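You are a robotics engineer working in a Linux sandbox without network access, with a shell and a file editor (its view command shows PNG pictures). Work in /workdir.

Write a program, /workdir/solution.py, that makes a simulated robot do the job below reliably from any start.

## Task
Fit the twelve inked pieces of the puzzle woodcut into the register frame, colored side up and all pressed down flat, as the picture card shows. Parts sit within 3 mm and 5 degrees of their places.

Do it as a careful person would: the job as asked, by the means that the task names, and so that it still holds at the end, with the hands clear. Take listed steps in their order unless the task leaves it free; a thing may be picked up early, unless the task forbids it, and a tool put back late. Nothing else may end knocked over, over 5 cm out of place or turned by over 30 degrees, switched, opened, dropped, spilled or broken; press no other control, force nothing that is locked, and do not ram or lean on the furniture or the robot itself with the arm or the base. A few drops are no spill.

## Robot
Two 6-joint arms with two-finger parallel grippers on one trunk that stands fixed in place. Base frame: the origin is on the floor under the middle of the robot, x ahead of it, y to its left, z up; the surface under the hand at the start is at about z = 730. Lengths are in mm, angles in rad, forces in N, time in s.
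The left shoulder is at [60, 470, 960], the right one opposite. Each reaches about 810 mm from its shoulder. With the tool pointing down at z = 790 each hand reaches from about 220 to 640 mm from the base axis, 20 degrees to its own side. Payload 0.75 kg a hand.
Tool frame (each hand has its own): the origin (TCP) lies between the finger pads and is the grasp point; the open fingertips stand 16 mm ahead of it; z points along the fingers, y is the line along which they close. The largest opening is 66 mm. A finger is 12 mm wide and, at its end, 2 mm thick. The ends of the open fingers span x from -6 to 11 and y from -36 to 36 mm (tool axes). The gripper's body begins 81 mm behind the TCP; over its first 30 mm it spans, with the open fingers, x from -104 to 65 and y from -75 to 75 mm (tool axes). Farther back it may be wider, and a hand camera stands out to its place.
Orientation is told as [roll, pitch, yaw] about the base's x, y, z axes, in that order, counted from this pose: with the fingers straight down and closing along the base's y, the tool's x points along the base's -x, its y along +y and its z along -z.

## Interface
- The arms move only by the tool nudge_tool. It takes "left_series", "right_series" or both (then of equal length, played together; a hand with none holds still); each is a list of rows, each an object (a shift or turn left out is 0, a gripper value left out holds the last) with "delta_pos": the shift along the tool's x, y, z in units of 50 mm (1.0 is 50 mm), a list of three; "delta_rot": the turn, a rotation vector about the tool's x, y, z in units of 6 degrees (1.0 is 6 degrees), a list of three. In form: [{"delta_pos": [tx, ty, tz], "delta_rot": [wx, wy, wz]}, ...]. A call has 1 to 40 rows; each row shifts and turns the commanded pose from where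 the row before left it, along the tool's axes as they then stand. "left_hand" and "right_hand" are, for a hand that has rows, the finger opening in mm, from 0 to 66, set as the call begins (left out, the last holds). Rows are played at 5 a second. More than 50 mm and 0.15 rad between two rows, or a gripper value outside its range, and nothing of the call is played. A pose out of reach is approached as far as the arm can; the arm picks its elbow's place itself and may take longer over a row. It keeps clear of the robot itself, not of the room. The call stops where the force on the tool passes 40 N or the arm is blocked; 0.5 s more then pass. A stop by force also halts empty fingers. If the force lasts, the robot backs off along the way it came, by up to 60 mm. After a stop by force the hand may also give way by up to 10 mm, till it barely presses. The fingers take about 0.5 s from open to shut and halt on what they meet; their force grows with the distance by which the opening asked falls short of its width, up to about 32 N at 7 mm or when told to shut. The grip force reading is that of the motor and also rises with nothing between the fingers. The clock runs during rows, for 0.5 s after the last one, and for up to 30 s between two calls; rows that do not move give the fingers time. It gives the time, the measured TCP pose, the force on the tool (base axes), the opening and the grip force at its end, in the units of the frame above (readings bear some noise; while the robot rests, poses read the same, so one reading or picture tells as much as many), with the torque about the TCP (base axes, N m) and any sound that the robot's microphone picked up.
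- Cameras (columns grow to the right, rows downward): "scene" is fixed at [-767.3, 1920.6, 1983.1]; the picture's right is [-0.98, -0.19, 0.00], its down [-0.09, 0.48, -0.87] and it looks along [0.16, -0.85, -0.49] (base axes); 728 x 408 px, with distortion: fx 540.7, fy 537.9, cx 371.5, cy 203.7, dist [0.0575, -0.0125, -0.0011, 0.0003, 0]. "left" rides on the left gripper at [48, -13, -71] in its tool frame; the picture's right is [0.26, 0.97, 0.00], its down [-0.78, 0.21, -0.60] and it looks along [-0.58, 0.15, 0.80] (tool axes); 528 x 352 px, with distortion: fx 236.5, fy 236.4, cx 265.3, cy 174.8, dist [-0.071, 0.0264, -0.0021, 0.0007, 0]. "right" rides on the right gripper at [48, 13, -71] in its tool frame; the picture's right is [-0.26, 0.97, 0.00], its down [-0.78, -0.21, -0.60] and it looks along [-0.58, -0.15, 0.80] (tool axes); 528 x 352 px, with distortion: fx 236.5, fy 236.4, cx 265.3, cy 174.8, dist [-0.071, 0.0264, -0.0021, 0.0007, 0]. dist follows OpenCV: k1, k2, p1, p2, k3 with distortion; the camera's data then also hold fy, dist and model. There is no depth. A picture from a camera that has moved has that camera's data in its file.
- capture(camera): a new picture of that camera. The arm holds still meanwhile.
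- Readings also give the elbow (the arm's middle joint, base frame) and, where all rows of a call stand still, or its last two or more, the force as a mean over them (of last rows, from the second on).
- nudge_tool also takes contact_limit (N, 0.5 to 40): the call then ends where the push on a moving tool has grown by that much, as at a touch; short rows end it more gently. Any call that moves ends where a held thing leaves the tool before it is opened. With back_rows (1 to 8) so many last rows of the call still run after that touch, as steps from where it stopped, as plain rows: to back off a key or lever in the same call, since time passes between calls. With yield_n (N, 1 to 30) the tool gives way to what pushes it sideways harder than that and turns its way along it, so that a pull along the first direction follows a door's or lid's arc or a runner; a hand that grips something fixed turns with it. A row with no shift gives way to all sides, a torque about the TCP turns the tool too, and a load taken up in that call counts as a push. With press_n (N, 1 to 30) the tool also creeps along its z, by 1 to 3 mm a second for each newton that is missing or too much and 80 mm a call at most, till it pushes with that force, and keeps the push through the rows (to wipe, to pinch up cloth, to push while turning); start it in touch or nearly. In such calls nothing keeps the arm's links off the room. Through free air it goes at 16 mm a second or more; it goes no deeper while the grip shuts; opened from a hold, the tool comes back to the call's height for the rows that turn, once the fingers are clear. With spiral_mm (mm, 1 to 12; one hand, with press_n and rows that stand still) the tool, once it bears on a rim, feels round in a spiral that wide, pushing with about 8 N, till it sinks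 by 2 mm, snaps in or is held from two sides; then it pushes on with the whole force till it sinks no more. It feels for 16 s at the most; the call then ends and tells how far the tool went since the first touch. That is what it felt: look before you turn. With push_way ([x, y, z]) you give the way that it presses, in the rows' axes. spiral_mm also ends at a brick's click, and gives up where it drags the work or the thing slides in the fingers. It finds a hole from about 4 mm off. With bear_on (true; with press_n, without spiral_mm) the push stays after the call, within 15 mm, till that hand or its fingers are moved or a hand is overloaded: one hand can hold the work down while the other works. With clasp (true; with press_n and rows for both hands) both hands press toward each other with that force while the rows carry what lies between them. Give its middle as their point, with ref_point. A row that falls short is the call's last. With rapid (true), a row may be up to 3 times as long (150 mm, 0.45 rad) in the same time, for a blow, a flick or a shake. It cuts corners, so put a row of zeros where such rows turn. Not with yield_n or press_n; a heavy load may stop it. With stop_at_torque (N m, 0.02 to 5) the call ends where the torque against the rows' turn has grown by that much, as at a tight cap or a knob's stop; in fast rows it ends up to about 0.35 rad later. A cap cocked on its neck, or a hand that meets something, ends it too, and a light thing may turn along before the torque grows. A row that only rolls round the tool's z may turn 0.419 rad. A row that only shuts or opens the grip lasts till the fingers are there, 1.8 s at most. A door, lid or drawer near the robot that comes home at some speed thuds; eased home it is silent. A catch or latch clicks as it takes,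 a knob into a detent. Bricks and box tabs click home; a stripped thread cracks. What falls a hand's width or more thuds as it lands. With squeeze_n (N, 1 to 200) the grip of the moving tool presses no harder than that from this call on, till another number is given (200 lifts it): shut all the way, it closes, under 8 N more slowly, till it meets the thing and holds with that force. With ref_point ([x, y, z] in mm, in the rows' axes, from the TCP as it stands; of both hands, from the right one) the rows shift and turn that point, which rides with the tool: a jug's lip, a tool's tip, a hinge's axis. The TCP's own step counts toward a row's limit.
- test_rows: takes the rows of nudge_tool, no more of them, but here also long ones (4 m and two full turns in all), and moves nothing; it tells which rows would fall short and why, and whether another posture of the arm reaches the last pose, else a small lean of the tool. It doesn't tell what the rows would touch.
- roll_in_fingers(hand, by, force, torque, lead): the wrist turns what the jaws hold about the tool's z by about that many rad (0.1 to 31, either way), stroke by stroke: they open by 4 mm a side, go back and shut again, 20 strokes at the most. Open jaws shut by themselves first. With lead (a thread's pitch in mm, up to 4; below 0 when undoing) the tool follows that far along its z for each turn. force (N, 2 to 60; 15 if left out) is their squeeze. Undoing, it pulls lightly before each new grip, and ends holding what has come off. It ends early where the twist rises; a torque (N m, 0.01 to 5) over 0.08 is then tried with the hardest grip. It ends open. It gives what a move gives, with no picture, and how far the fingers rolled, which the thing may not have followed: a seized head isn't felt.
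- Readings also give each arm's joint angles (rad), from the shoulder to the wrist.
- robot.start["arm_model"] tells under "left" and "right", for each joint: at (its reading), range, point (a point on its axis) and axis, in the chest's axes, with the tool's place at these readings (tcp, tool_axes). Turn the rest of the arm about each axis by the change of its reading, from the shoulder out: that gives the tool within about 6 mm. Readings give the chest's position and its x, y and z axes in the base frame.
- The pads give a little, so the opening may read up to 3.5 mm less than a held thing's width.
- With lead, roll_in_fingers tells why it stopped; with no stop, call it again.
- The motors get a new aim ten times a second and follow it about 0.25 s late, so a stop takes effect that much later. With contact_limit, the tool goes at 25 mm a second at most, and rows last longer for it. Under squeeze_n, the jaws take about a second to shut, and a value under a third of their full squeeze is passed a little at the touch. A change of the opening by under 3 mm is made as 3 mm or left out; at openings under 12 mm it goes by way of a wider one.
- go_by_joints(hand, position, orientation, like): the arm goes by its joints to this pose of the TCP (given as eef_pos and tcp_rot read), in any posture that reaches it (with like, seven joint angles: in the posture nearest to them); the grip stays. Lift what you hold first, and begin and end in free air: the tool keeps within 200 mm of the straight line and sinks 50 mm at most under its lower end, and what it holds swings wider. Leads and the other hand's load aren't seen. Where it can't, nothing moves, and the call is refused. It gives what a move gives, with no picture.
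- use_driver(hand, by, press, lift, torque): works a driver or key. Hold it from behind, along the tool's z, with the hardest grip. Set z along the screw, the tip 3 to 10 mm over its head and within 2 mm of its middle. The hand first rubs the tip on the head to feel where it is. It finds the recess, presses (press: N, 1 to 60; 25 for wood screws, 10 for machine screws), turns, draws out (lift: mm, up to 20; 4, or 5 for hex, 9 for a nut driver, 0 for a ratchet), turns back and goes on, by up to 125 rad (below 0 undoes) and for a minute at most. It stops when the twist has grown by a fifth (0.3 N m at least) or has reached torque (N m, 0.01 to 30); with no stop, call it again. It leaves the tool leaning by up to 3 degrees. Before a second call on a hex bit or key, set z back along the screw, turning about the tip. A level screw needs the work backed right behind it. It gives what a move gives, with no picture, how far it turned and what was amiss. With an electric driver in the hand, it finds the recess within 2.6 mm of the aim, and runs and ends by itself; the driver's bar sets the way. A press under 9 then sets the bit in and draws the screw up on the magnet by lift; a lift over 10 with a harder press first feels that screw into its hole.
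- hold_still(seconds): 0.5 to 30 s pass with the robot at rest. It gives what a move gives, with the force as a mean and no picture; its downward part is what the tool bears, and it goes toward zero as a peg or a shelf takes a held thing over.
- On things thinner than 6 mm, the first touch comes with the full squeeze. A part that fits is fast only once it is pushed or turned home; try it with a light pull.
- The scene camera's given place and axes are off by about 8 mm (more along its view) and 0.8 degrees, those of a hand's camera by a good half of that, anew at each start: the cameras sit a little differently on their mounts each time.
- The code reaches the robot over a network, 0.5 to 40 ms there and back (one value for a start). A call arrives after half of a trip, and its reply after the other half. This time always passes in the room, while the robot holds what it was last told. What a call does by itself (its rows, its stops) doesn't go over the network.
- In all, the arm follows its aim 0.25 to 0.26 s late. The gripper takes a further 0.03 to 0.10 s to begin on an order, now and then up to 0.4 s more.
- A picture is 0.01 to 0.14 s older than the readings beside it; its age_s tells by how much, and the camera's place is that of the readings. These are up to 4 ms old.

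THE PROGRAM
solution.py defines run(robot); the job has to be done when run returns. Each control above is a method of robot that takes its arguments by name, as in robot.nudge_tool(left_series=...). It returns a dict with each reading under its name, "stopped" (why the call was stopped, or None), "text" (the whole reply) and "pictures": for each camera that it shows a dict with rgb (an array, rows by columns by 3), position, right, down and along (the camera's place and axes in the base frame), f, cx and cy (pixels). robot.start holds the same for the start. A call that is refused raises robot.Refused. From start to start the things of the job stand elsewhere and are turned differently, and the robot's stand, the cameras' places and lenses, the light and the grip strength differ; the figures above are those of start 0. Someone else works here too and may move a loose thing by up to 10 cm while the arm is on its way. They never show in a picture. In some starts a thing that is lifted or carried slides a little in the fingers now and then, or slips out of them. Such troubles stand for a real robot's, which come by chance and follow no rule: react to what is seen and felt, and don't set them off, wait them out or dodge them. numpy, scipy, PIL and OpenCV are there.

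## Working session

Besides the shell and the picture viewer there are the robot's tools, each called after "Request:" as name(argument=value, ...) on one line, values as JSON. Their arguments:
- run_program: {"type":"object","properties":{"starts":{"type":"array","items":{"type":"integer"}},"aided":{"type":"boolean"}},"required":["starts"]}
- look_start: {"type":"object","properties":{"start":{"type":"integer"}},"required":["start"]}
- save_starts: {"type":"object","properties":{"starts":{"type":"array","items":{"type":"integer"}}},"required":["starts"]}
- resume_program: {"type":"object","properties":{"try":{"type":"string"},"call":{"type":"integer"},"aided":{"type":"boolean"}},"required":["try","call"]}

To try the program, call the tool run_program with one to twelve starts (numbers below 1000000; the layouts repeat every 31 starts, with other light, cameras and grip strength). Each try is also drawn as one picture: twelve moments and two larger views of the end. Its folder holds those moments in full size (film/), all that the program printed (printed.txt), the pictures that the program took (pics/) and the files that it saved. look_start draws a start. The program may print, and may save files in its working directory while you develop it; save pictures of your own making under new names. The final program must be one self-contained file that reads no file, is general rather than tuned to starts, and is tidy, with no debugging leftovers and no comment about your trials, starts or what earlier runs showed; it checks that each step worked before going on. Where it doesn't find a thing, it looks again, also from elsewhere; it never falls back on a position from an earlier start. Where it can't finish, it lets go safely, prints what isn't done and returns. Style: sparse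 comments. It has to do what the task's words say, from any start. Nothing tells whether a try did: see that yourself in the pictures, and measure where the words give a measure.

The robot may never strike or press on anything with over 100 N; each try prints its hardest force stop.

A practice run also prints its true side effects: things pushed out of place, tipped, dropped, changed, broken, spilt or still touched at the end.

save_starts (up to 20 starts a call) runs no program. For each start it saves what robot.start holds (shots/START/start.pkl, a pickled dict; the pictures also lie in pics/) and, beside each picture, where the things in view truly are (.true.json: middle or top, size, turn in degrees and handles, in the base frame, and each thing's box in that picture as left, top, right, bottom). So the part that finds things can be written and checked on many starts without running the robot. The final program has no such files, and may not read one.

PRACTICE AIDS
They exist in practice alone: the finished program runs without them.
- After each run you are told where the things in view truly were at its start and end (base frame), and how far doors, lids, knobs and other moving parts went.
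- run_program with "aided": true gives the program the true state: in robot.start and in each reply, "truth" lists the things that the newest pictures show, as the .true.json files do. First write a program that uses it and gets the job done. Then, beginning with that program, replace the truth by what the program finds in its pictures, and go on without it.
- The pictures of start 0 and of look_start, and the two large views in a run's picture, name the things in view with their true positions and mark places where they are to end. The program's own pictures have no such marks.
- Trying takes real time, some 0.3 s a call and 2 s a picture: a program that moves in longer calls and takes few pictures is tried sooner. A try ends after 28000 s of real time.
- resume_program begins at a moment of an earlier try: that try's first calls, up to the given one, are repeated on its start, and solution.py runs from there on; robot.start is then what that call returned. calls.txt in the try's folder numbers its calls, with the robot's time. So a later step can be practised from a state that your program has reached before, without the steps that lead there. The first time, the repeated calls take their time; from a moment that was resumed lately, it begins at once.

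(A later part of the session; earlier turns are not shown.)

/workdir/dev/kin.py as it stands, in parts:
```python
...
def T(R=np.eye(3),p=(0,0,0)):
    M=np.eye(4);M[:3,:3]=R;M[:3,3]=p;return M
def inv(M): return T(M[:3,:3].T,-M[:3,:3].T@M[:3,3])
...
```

```bash
cd /workdir; cat > dev/mont.py <<'E'
import sys,pickle,cv2,numpy as np
def mont(ims,cols,out='/tmp/m.png',sc=1.0,labels=None):
    ims=[cv2.resize(i,None,fx=sc,fy=sc,interpolation=cv2.INTER_CUBIC if sc>1 else cv2.INTER_AREA) for i in ims]
    if labels is not None:
        for i,l in zip(ims,labels): cv2.putText(i,str(l),(4,16),cv2.FONT_HERSHEY_SIMPLEX,0.5,(0,255,255),1)
    while len(ims)%cols: ims.append(np.zeros_like(ims[0]))
    cv2.imwrite(out,np.vstack([np.hstack(ims[i:i+cols]) for i in range(0,len(ims),cols)])[:,:,::-1])
E
python3 - <<'E'
import sys; sys.path.insert(0,'dev')
from mont import *
L=[e for e in pickle.load(open('runs/004_start0/log.pkl','rb')) if e['kind']=='pic']
print([(i,e['tag']) for i,e in enumerate(L)])
ix=[i for i,e in enumerate(L) if e['tag']=='card']+[i for i,e in enumerate(L) if e['tag']=='finger'][::2]
mont([L[i]['pic']['rgb'] for i in ix],3,labels=ix)
E
head -24 runs/004_start0/printed.txt; grep -c '!!' runs/004_start0/printed.txt
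```

```text
[(0, 'frame'), (1, 'frame'), (2, 'frame'), (3, 'frame'), (4, 'frame'), (5, 'frame'), (6, 'frame'), (7, 'frame'), (8, 'frame'), (9, 'frame'), (10, 'frame'), (11, 'frame'), (12, 'frame'), (13, 'frame'), (14, 'frame'), (15, 'frame'), (16, 'frame'), (17, 'frame'), (18, 'frame'), (19, 'frame'), (20, 'frame'), (21, 'frame'), (22, 'frame'), (23, 'frame'), (24, 'yellow'), (25, 'yellow'), (26, 'yellow'), (27, 'brown'), (28, 'brown'), (29, 'brown'), (30, 'white'), (31, 'white'), (32, 'white'), (33, 'black'), (34, 'black'), (35, 'pink'), (36, 'pink'), (37, 'green'), (38, 'green'), (39, 'green'), (40, 'teal'), (41, 'teal'), (42, 'teal'), (43, 'red'), (44, 'red'), (45, 'red'), (46, 'card'), (47, 'card'), (48, 'card'), (49, 'card'), (50, 'card'), (51, 'card'), (52, 'card'), (53, 'card'), (54, 'frame'), (55, 'frame'), (56, 'frame'), (57, 'frame'), (58, 'frame'), (59, 'frame'), (60, 'frame'), (61, 'frame'), (62, 'frame'), (63, 'frame'), (64, 'frame'), (65, 'frame'), (66, 'frame'), (67, 'frame'), (68, 'frame'), (69, 'frame'), (70, 'purple'), (71, 'purple'), (72, 'purple'), (73, 'grey'), (74, 'grey'), (75, 'grey'), (76, 'blue'), (77, 'blue'), (78, 'blue'), (79, 'orange'), (80, 'orange'), (81, 'finger'), (82, 'finger'), (83, 'finger'), (84, 'finger'), (85, 'finger'), (86, 'finger'), (87, 'finger'), (88, 'finger'), (89, 'finger'), (90, 'finger')]
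frame right [ 0.5 -1.8  0.1] [ 0.002 -0.     0.001 -0.012  0.001 -0.001] 6.9
frame right [  1.8  -1.8 -10.8] [-0.001  0.025 -0.007 -0.011  0.004  0.01 ] 8.7
frame right [4.4 0.4 4.3] [-0.001 -0.003 -0.013 -0.02  -0.001  0.01 ] 10.5
frame right [ 1.6 -1.2 -0.9] [-0.001  0.026 -0.047 -0.007  0.027 -0.003] 13.1
frame right [  1.2  -2.9 -12.1] [-0.001  0.029 -0.012 -0.01   0.004  0.003] 14.7
frame right [ 1.1 -2.7  0.5] [-0.    -0.003  0.005 -0.012 -0.002  0.011] 15.6
frame right [ 2.5 -3.3  0.5] [-0.002  0.     0.    -0.015  0.001  0.01 ] 18.2
frame right [  2.8  -2.1 -10.3] [-0.     0.021  0.001 -0.018 -0.007  0.008] 19.8
frame right [ 1.5 -1.3 -7.4] [ 0.001  0.025 -0.011 -0.018  0.012  0.013] 21.6
frame right [ 1.2 -2.2 -0.7] [ 0.     0.     0.004 -0.015 -0.001  0.005] 23.3
frame right [ -0.5  -2.7 -11.3] [ 0.004  0.029 -0.014 -0.016  0.013  0.01 ] 25.3
frame right [ 2.3 -2.3 -8.3] [-0.003  0.023 -0.007 -0.009  0.002  0.003] 26.7
frame right [ 0.6 -1.8 -0.4] [ 0.002 -0.002  0.005 -0.016 -0.002  0.007] 28.2
frame right [ 0.  -0.3 -9.3] [ 0.003  0.029 -0.016 -0.02   0.01   0.012] 30.0
frame right [ 2.4 -3.7 -0. ] [-0.003  0.    -0.003 -0.017  0.005  0.011] 31.8
frame right [ 0.9 -2.5 -0.5] [-0.     0.002  0.003 -0.013  0.001  0.007] 33.4
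frame right [ -0.4  -2.9 -17.6] [ 0.002  0.031  0.005 -0.014 -0.003  0.004] 34.8
frame right [ 0.  -0.1 -8.8] [ 0.006  0.021 -0.009 -0.026 -0.001  0.016] 36.3
frame right [ 1.4 -1.6 -0. ] [-0.001  0.001 -0.002 -0.009  0.001 -0.   ] 38.4
frame right [  1.2  -1.5 -15. ] [ 0.002  0.037 -0.019 -0.014  0.006  0.001] 39.8
frame right [ 0.4 -1.9 -0.6] [ 0.004 -0.001  0.005 -0.019 -0.001  0.003] 41.0
frame right [  1.   -1.8 -13. ] [ 0.001  0.029 -0.007 -0.013 -0.001  0.009] 42.7
frame right [ 1.6 -0.8 -0.1] [ 0.003  0.01  -0.017 -0.015  0.009  0.004] 44.3
frame right [  1.7  -4.5 -11.1] [-0.003  0.025 -0.01  -0.019  0.006  0.008] 45.9
0
```

View /tmp/m.png

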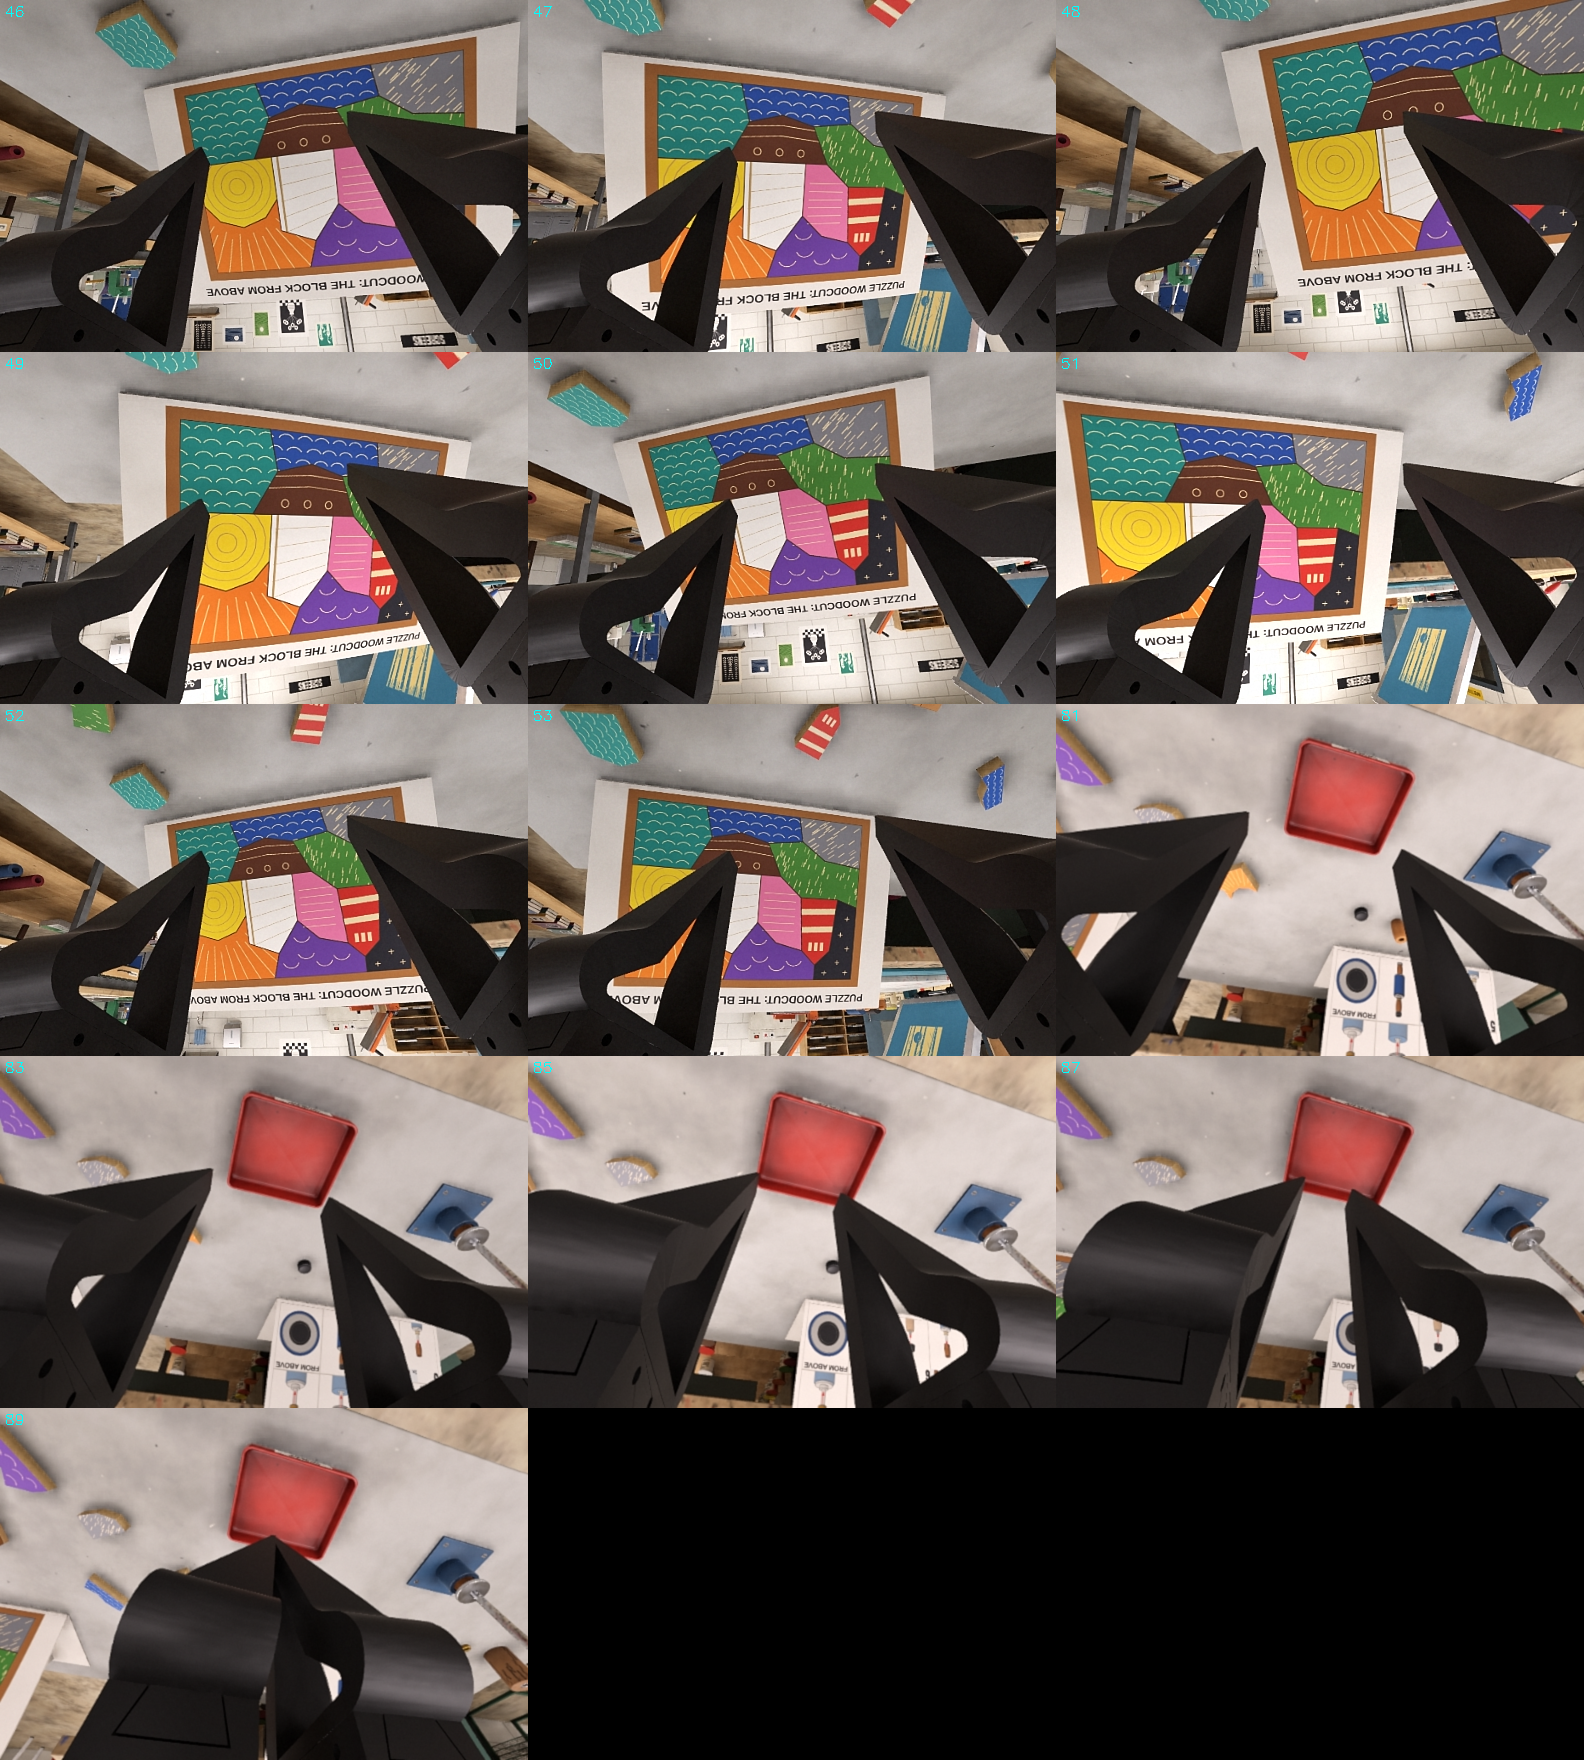

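```bash
cd /workdir; cat > dev/card.py <<'E'
import sys; sys.path.insert(0,'dev')
from mont import *
from kin import *
L=[e for e in pickle.load(open('runs/004_start0/log.pkl','rb')) if e['kind']=='pic']
def K(p): return np.array([[p['f'],0,p['cx']],[0,p['fy'],p['cy']],[0,0,1.]])
p=L[50]['pic']
# inner corners in picture 50: TL (black), TR (orange; hidden)
p=L[47]['pic']
def norm(p,uv): return cv2.undistortPoints(np.array(uv,float).reshape(-1,1,2),K(p),np.array(p['dist'])).reshape(-1,2)
uv=[[891-528,268],[658-528,281],[657-528,76],[912-528,103]]
n=norm(p,uv)
S=8;W,H=180,140;m=14
dst=np.array([[0,0],[W,0],[W,H],[0,H]],float)
Hm=cv2.getPerspectiveTransform(np.float32(dst),np.float32(n))
print(np.linalg.norm(Hm[:,0])/np.linalg.norm(Hm[:,1]), Hm[:,0]@Hm[:,1]/np.linalg.norm(Hm[:,0])/np.linalg.norm(Hm[:,1]))
def warp(p,Hm,img=None,S=S):
    x,y=np.meshgrid((np.arange((W+2*m)*S)+.5)/S-m,(np.arange((H+2*m)*S)+.5)/S-m)
    P=np.stack([x,y,np.ones_like(x)],-1)@Hm.T
    uv,_=cv2.projectPoints(P.reshape(-1,3),np.zeros(3),np.zeros(3),K(p),np.array(p['dist']))
    uv=uv.reshape(x.shape+(2,)).astype(np.float32)
    return cv2.remap(p['rgb'] if img is None else img,uv[...,0],uv[...,1],cv2.INTER_CUBIC)
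med=np.median([L[i]['pic']['rgb'].max(2) for i in range(0,46)],0)
fm=cv2.dilate(cv2.morphologyEx((med<75).astype(np.uint8),cv2.MORPH_CLOSE,np.ones((5,5))),np.ones((7,7)))
vis=(1-fm)*255
def C(p): return np.c_[p['right'],p['down'],p['along']],np.array(p['position'])
ref=warp(p,Hm,S=3); refm=warp(p,Hm,vis,S=3)
sift=cv2.SIFT_create(contrastThreshold=0.01)
k0,d0=sift.detectAndCompute(cv2.cvtColor(ref,cv2.COLOR_RGB2GRAY),(refm>200).astype(np.uint8))
Hs={}
R47,c47=C(p)
sc=(300/180)/np.linalg.norm(Hm[:,0])
for i in range(46,54):
    q=L[i]['pic'];R,c=C(q)
    Hw=R47@Hm*sc; Hw[:,2]+=c47-c
    Hi=R.T@Hw
    for it in range(3):
        im=warp(q,Hi,S=3);mk=warp(q,Hi,vis,S=3)
        k1,d1=sift.detectAndCompute(cv2.cvtColor(im,cv2.COLOR_RGB2GRAY),(mk>200).astype(np.uint8))
        mm=[a for a,b in cv2.BFMatcher().knnMatch(d0,d1,2) if a.distance<0.8*b.distance]
        A=np.array([k0[a.queryIdx].pt for a in mm]);B=np.array([k1[a.trainIdx].pt for a in mm])
        G,inl=cv2.findHomography((A+.5)/3-m,(B+.5)/3-m,cv2.RANSAC,0.6)
        Hi=Hi@G
    print(i,inl.sum(),np.linalg.norm(Hi[:,0])/np.linalg.norm(Hi[:,1]), Hi[:,0]@Hi[:,1]/np.linalg.norm(Hi[:,0])/np.linalg.norm(Hi[:,1]))
    Hs[i]=Hi
acc=0;ws=0
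for i,Hi in Hs.items():
    w=(warp(L[i]['pic'],Hi,vis)>250).astype(np.float32)[...,None]
    acc=acc+w*warp(L[i]['pic'],Hi);ws=ws+w
out=(acc/np.maximum(ws,1e-6)).astype(np.uint8)
cv2.imwrite('dev/card.png',out[:,:,::-1]); pickle.dump(Hs,open('dev/cardH.pkl','wb'))
E
python3 dev/card.py
```

```text
1.0324575584711406 -0.01282767348511906
46 183 1.035003834127393 -0.010992239979694035
47 2168 1.03245920510901 -0.012829862830767903
48 193 1.0315423293712322 -0.0112872333072984
49 207 1.029416499323594 -0.01240571668793247
50 268 1.0425837897614676 -0.011659128020783832
51 315 1.04082940257618 -0.011986198616058756
52 250 1.039061039295589 -0.008979002136630599
53 264 1.0361479374262477 -0.011080121776534464
```

View /workdir/dev/card.png

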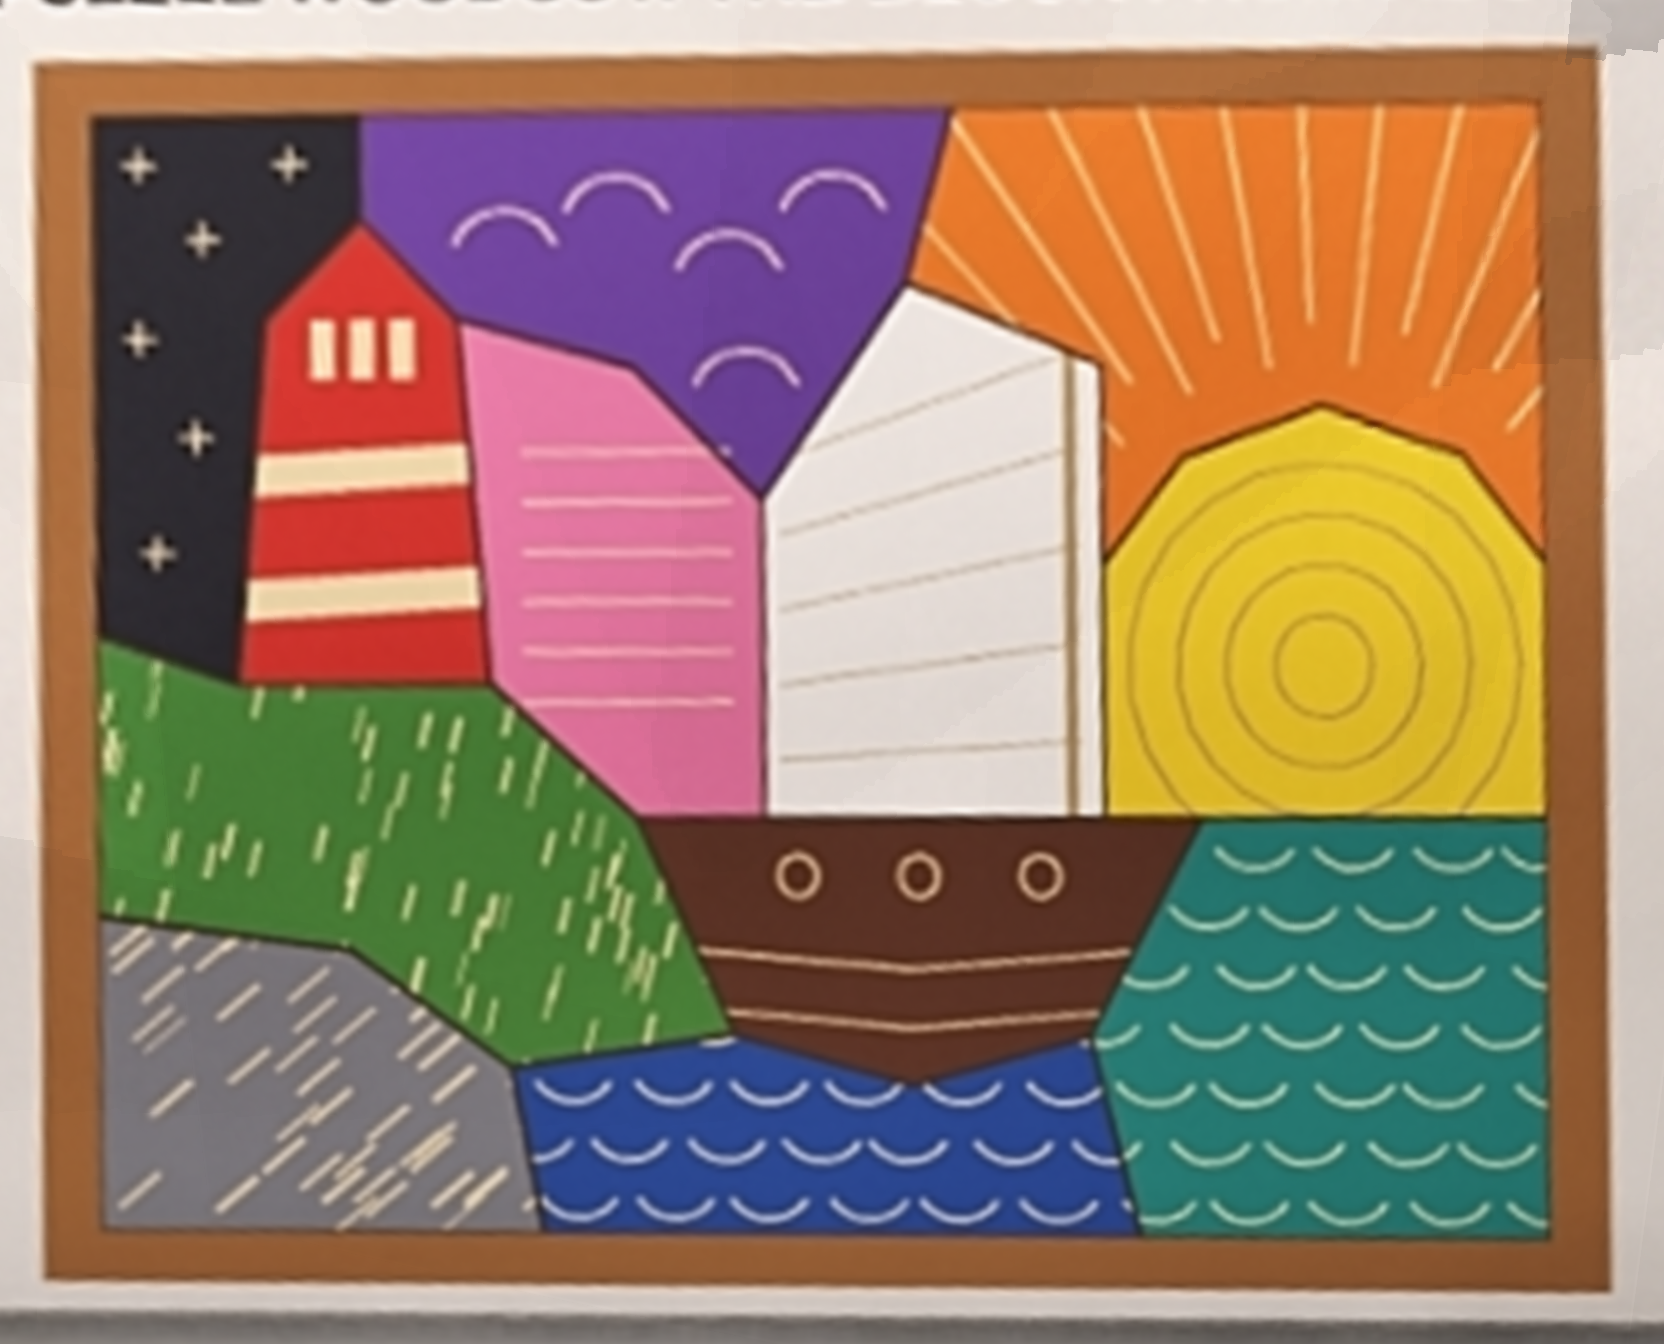

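```bash
cd /workdir; cat > dev/card2.py <<'E'
import sys; sys.path.insert(0,'dev')
import cv2,numpy as np,pickle
from scipy.ndimage import map_coordinates
from scipy.optimize import least_squares
im=cv2.imread('dev/card.png')[:,:,::-1].astype(float)
V=dict(TL=(93,117),TR=(1539,101),BR=(1551,1240),BL=(105,1229),a=(360,114),b=(951,107),c=(360,218),d=(265,320),e=(458,317),f=(634,366),g=(762,497),h=(906,284),i=(1101,366),
j=(1105,565),k=(1182,458),l=(1320,403),m=(1464,455),n=(1544,562),o=(1547,818),p=(1202,818),q=(1107,818),r=(766,817),s=(640,817),t=(492,684),u=(239,684),v=(99,638),w=(101,916),x=(350,948),y=(513,1068),z=(734,1034),A=(913,1084),B=(1094,1036),C=(1140,1236),D=(543,1232))
P=dict(black='TL v u d c a',red='u t e c d',purple='a c e f g h b',pink='t s r g f e',white='r q j i h g',orange='b h i j k l m n TR',yellow='q p o n m l k j',green='v w x y z s t u',grey='w BL D y x',blue='D C B A z y',brown='z A B p q r s',teal='C BR o p B')
E=set()
for n,s in P.items():
    s=s.split()
    for a,b in zip(s,s[1:]+s[:1]): E.add(tuple(sorted((a,b))))
g=im.sum(2)
obs=[]
for a,b in E:
    A,B=np.array(V[a],float),np.array(V[b],float);L=np.linalg.norm(B-A);t=(B-A)/L;n=np.array([-t[1],t[0]])
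    k=max(1,int(L//120))
    for j in range(k):
      for half in (0,1):
        s0=12+(L-24)*(j+half*.5)/k;s1=12+(L-24)*(j+half*.5+.5)/k
        ss=np.arange(s0,s1,1.);d=np.arange(-14,14.01,0.25)
        X=A+ss[:,None,None]*t+d[None,:,None]*n
        pr=np.stack([np.median(map_coordinates(im[...,c],[X[...,1],X[...,0]],order=1),0) for c in range(3)],1)
        from scipy.special import erf
        def res(x):
            st=0.5+0.5*erf((d-x[0])/x[1]);ln=np.exp(-((d-x[0])/x[1])**2)
            M=np.c_[1-st,st,ln];return (M@np.linalg.lstsq(M,pr,rcond=None)[0]-pr).ravel()
        x=least_squares(res,[0,3.]).x
        obs.append((a,b,A+ss.mean()*t+x[0]*n))
names=list(V)
def res(x):
    X=dict(zip(names,x.reshape(-1,2)));r=[]
    for a,b,p in obs:
        t=X[b]-X[a];t/=np.linalg.norm(t);d=p-X[a];r.append(t[0]*d[1]-t[1]*d[0])
    return np.r_[r,0.02*(x-x0)]
x0=np.array([V[n] for n in names],float).ravel()
s=least_squares(res,x0,loss='soft_l1');X=dict(zip(names,s.x.reshape(-1,2)))
print(np.std(res(s.x)[:len(obs)]))
H=cv2.getPerspectiveTransform(np.float32([X[k] for k in('TL','TR','BR','BL')]),np.float32([[0,1],[1,1],[1,0],[0,0]]))
U={k:cv2.perspectiveTransform(np.array([[v]]),H)[0,0] for k,v in X.items()}
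for k,u in U.items(): print(k,np.round(u*[180,135],2),np.round(u*[240,180],2),np.round(u*[184,138],2),np.round(u*[200,150],2))
Hs=pickle.load(open('dev/cardH.pkl','rb'))
G=np.array([[1/8,0,-14+.5/8],[0,1/8,-14+.5/8],[0,0,1]])@np.linalg.inv(H)
for i,Hi in Hs.items():
    M=Hi@G;print(np.linalg.norm(M[:,0])/np.linalg.norm(M[:,1]),M[:,0]@M[:,1]/np.linalg.norm(M[:,0])/np.linalg.norm(M[:,1]))
pickle.dump((U,P),open('dev/cardU.pkl','wb'))
E
python3 dev/card2.py
```

```text
0.9302907478252328
TL [ -0. 135.] [ -0. 180.] [ -0. 138.] [ -0. 150.]
TR [180. 135.] [240. 180.] [184. 138.] [200. 150.]
BR [180.  -0.] [240.  -0.] [184.  -0.] [200.  -0.]
BL [-0. -0.] [-0. -0.] [-0. -0.] [-0. -0.]
a [ 34.46 134.7 ] [ 45.94 179.6 ] [ 35.22 137.69] [ 38.28 149.67]
b [107.83 134.89] [143.77 179.85] [110.22 137.89] [119.81 149.88]
c [ 33.8  122.48] [ 45.07 163.3 ] [ 34.55 125.2 ] [ 37.56 136.08]
d [ 21.41 110.58] [ 28.55 147.44] [ 21.89 113.04] [ 23.79 122.87]
e [ 45.84 110.16] [ 61.12 146.88] [ 46.86 112.61] [ 50.93 122.4 ]
f [ 67.75 104.34] [ 90.33 139.11] [ 69.25 106.65] [ 75.28 115.93]
g [83.91 88.19] [111.88 117.59] [85.77 90.15] [93.23 97.99]
h [101.93 114.13] [135.91 152.18] [104.19 116.67] [113.25 126.82]
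i [126.16 104.1 ] [168.22 138.8 ] [128.96 106.41] [140.18 115.66]
j [126.05  80.08] [168.07 106.78] [128.85  81.86] [140.06  88.98]
k [136.08  93.03] [181.44 124.04] [139.1  95.1] [151.2  103.37]
l [153.38  99.  ] [204.5 132. ] [156.78 101.2 ] [170.42 110.  ]
m [170.45  92.9 ] [227.27 123.86] [174.24  94.96] [189.39 103.22]
n [180.31  80.26] [240.41 107.02] [184.32  82.05] [200.34  89.18]
o [180.17  49.83] [240.22  66.44] [184.17  50.94] [200.19  55.37]
p [138.13  49.93] [184.17  66.57] [141.2   51.04] [153.48  55.48]
q [126.14  49.94] [168.19  66.59] [128.94  51.05] [140.15  55.49]
r [83.96 50.  ] [111.95  66.66] [85.83 51.11] [93.29 55.55]
s [67.91 50.12] [90.55 66.83] [69.42 51.23] [75.46 55.69]
t [49.72 66.23] [66.29 88.31] [50.83 67.7 ] [55.25 73.59]
u [17.75 66.27] [23.67 88.36] [18.15 67.74] [19.72 73.63]
v [ 0.23 72.2 ] [ 0.3  96.26] [ 0.23 73.8 ] [ 0.25 80.22]
w [-0.07 38.05] [-0.09 50.73] [-0.07 38.9 ] [-0.08 42.28]
x [31.8  34.04] [42.4  45.38] [32.51 34.79] [35.33 37.82]
y [52.01 19.94] [69.34 26.58] [53.16 20.38] [57.79 22.15]
z [80.06 23.95] [106.75  31.93] [81.84 24.48] [88.96 26.61]
A [102.14  17.91] [136.19  23.87] [104.41  18.3 ] [113.49  19.9 ]
B [124.05  23.84] [165.4   31.79] [126.81  24.37] [137.84  26.49]
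C [130.07   0.26] [173.43   0.35] [132.96   0.27] [144.52   0.29]
D [55.91  0.45] [74.55  0.6 ] [57.15  0.46] [62.12  0.5 ]
1.3321952391430039 0.0021862279215118037
1.332315722598362 0.004086089284368433
1.333671331293229 0.002760565854621158
1.334499346345557 0.002886052874443556
1.3323503892942083 0.003181061507513917
1.333344565881785 0.002899814586067946
1.3317183435916413 0.0020626063058984774
1.3309775321752748 0.004607072672147269
```

```bash
cd /workdir; python3 - <<'E'
import sys; sys.path.insert(0,'dev')
from mont import *
L=[e for e in pickle.load(open('runs/004_start0/log.pkl','rb')) if e['kind']=='pic']
ix=[2,9,17,25,31,33,38,44,56,62,73,79]
mont([L[i]['pic']['rgb'] for i in ix],3,labels=ix)
E
```

```text
(no output)
```

View /tmp/m.png

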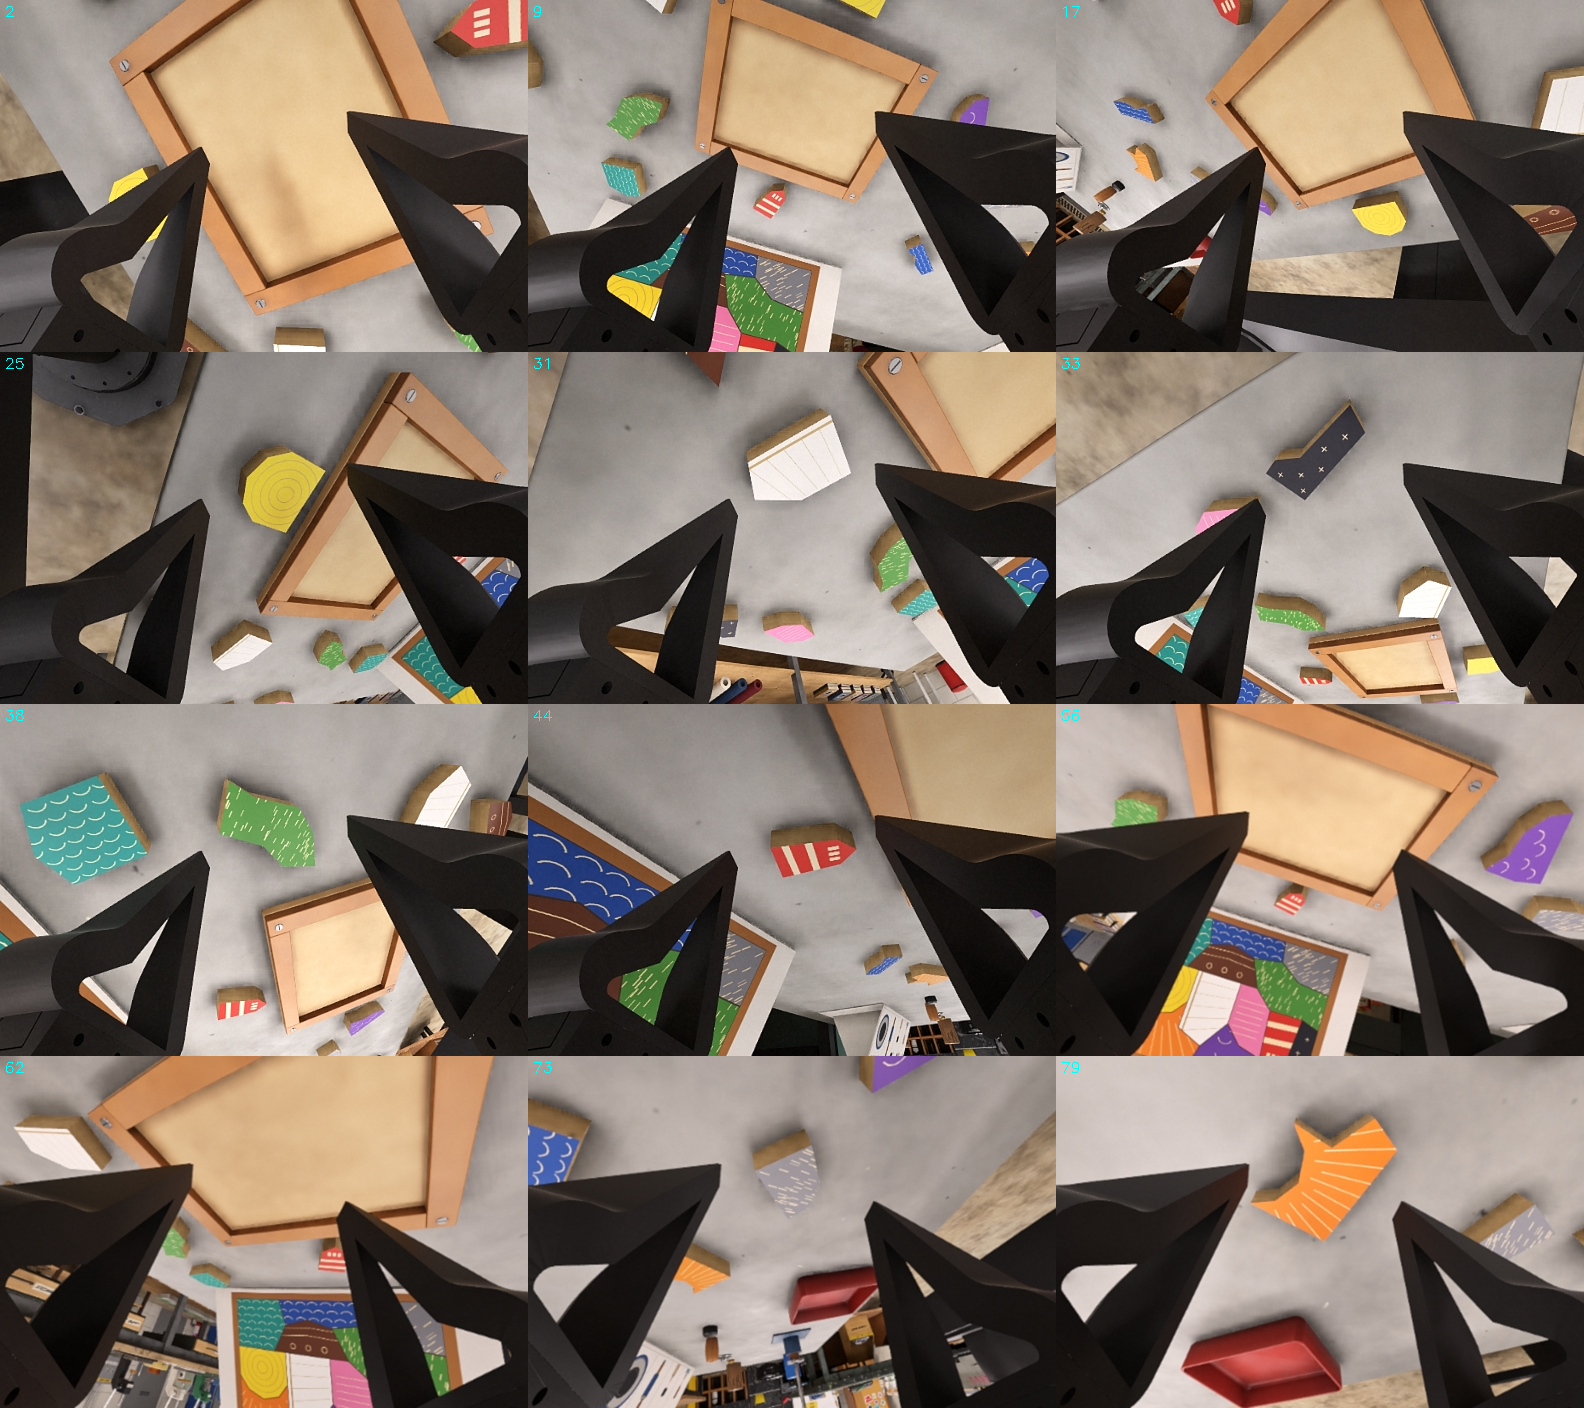

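```bash
cd /workdir; python3 - <<'E'
import sys; sys.path.insert(0,'dev')
from mont import *
L=[e for e in pickle.load(open('runs/004_start0/log.pkl','rb')) if e['kind']=='pic']
def cr(i,x,y): return L[i]['pic']['rgb'][y:y+120,x:x+130]
mont([cr(31,205,40),cr(44,220,85),cr(33,190,35),cr(38,205,60),cr(25,340,5),cr(2,90,20)],3,sc=4)
E
```

```text
(no output)
```

View /tmp/m.png

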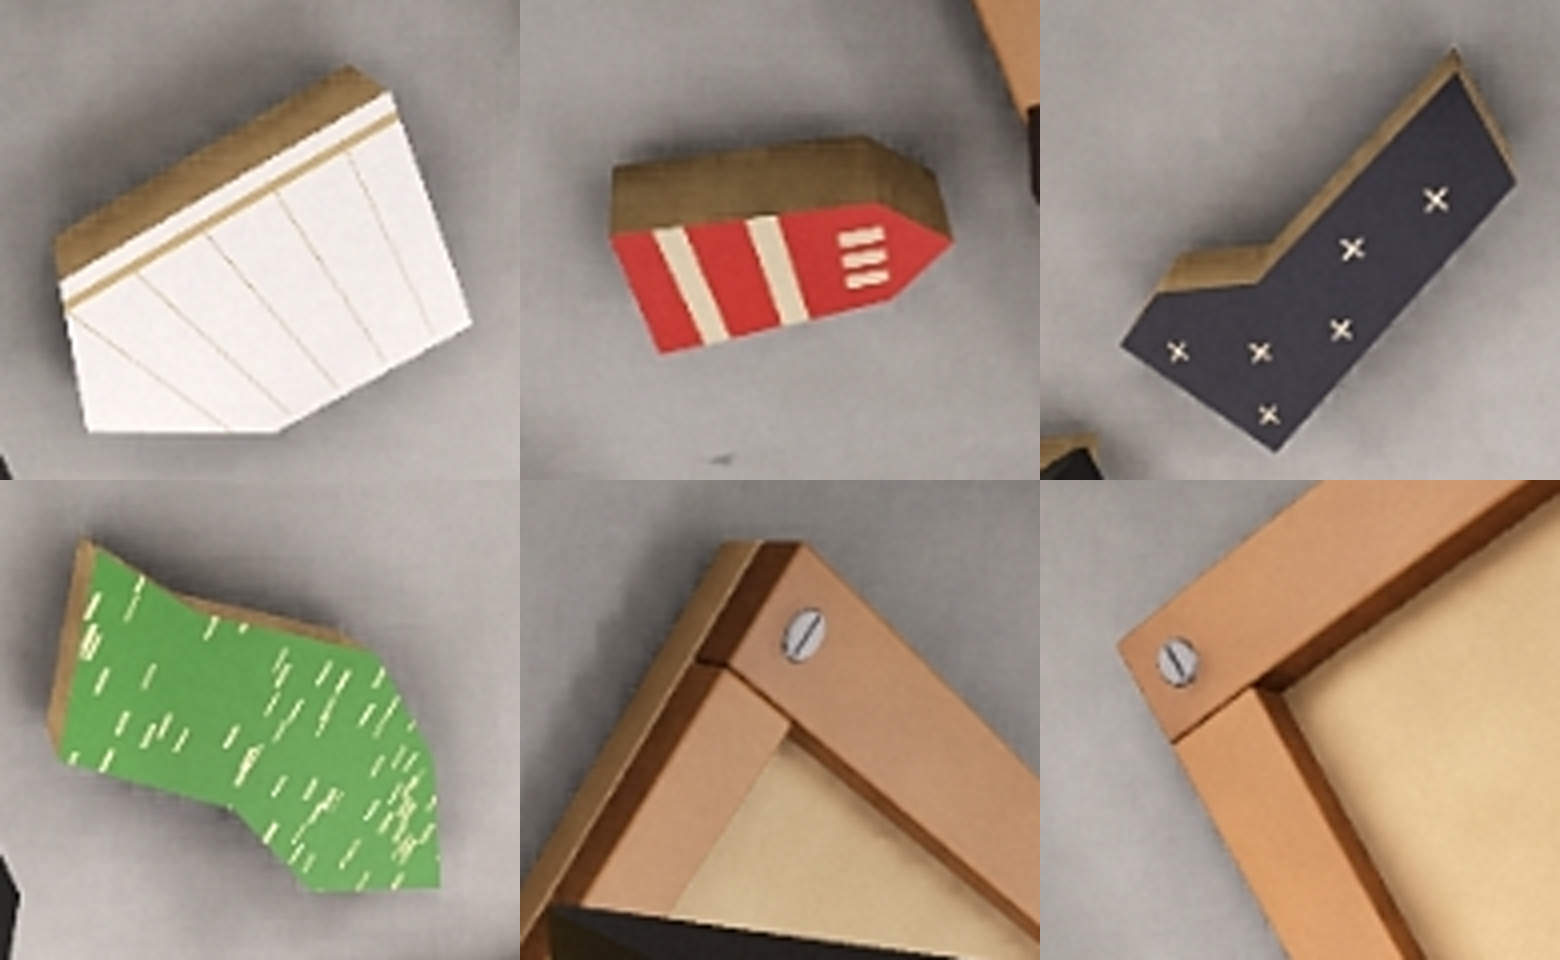

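```bash
cd /workdir; python3 - <<'E'
import sys; sys.path.insert(0,'dev')
from mont import *
import json
names='grey blue teal green brown yellow white pink red black purple orange'.split()
rows={n:[] for n in names}
for s in range(20):
    d=pickle.load(open(f'shots/{s}/start.pkl','rb'))
    for c in ('left','right'):
        for t in json.load(open(f'shots/{s}/pics/000_{c}.true.json'))['things']:
            n=t['name'].split()[0]
            if n in rows:
                l,tp,r,b=t['box'];x,y=(l+r)//2,(tp+b)//2
                if min(r-l,b-tp)<22: continue
                im=np.pad(d['pictures'][c]['rgb'],((40,40),(40,40),(0,0)))
                rows[n].append(im[y:y+80,x:x+80].copy())
ims=[]
for n in names:
    r=rows[n][:19]; ims+=r+[np.zeros((80,80,3),np.uint8)]*(19-len(r))
mont(ims,19)
E
```

```text
Traceback (most recent call last):
  File "<stdin>", line 12, in <module>
KeyError: 'box'
```

View /tmp/m.png

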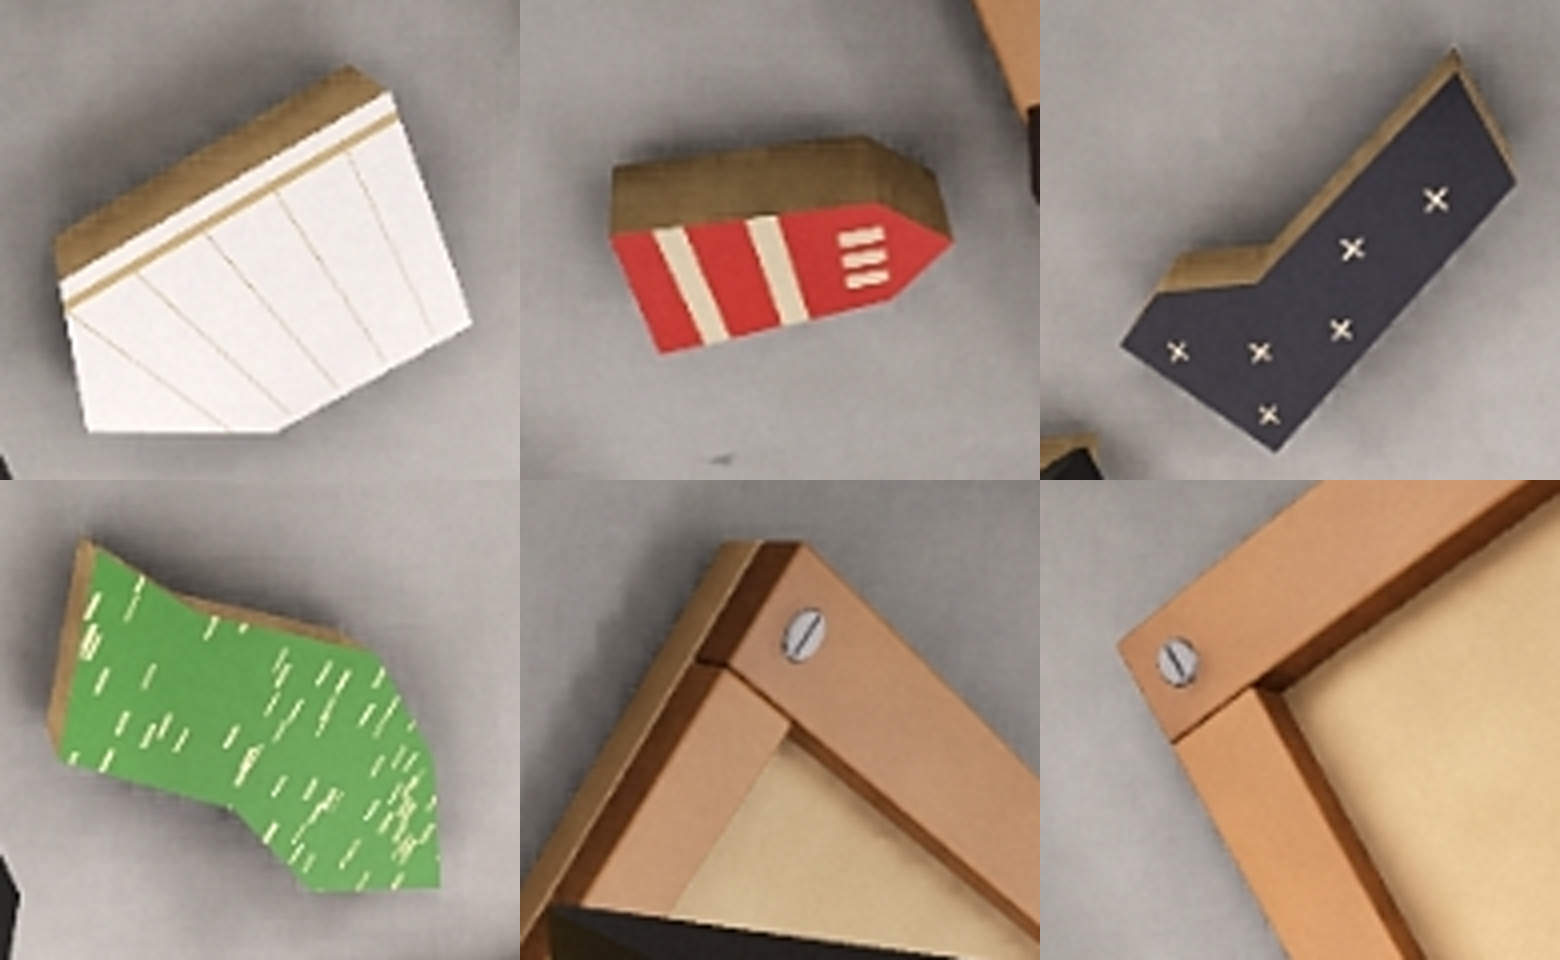

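```bash
cd /workdir; python3 - <<'E'
import sys; sys.path.insert(0,'dev')
from mont import *
import json
names='grey blue teal green brown yellow white pink red black purple orange'.split()
rows={n:[] for n in names}
for s in range(20):
    d=pickle.load(open(f'shots/{s}/start.pkl','rb'))
    for c in ('left','right'):
        for t in json.load(open(f'shots/{s}/pics/000_{c}.true.json'))['things']:
            n=t['name'].split()[0]
            if n in rows and 'box' in t:
                l,tp,r,b=t['box'];x,y=(l+r)//2,(tp+b)//2
                if min(r-l,b-tp)<22: continue
                im=np.pad(d['pictures'][c]['rgb'],((40,40),(40,40),(0,0)))
                rows[n].append(im[y:y+80,x:x+80].copy())
ims=[]
for n in names:
    r=rows[n][:19]; ims+=r+[np.zeros((80,80,3),np.uint8)]*(19-len(r))
mont(ims,19)
E
```

```text
(no output)
```

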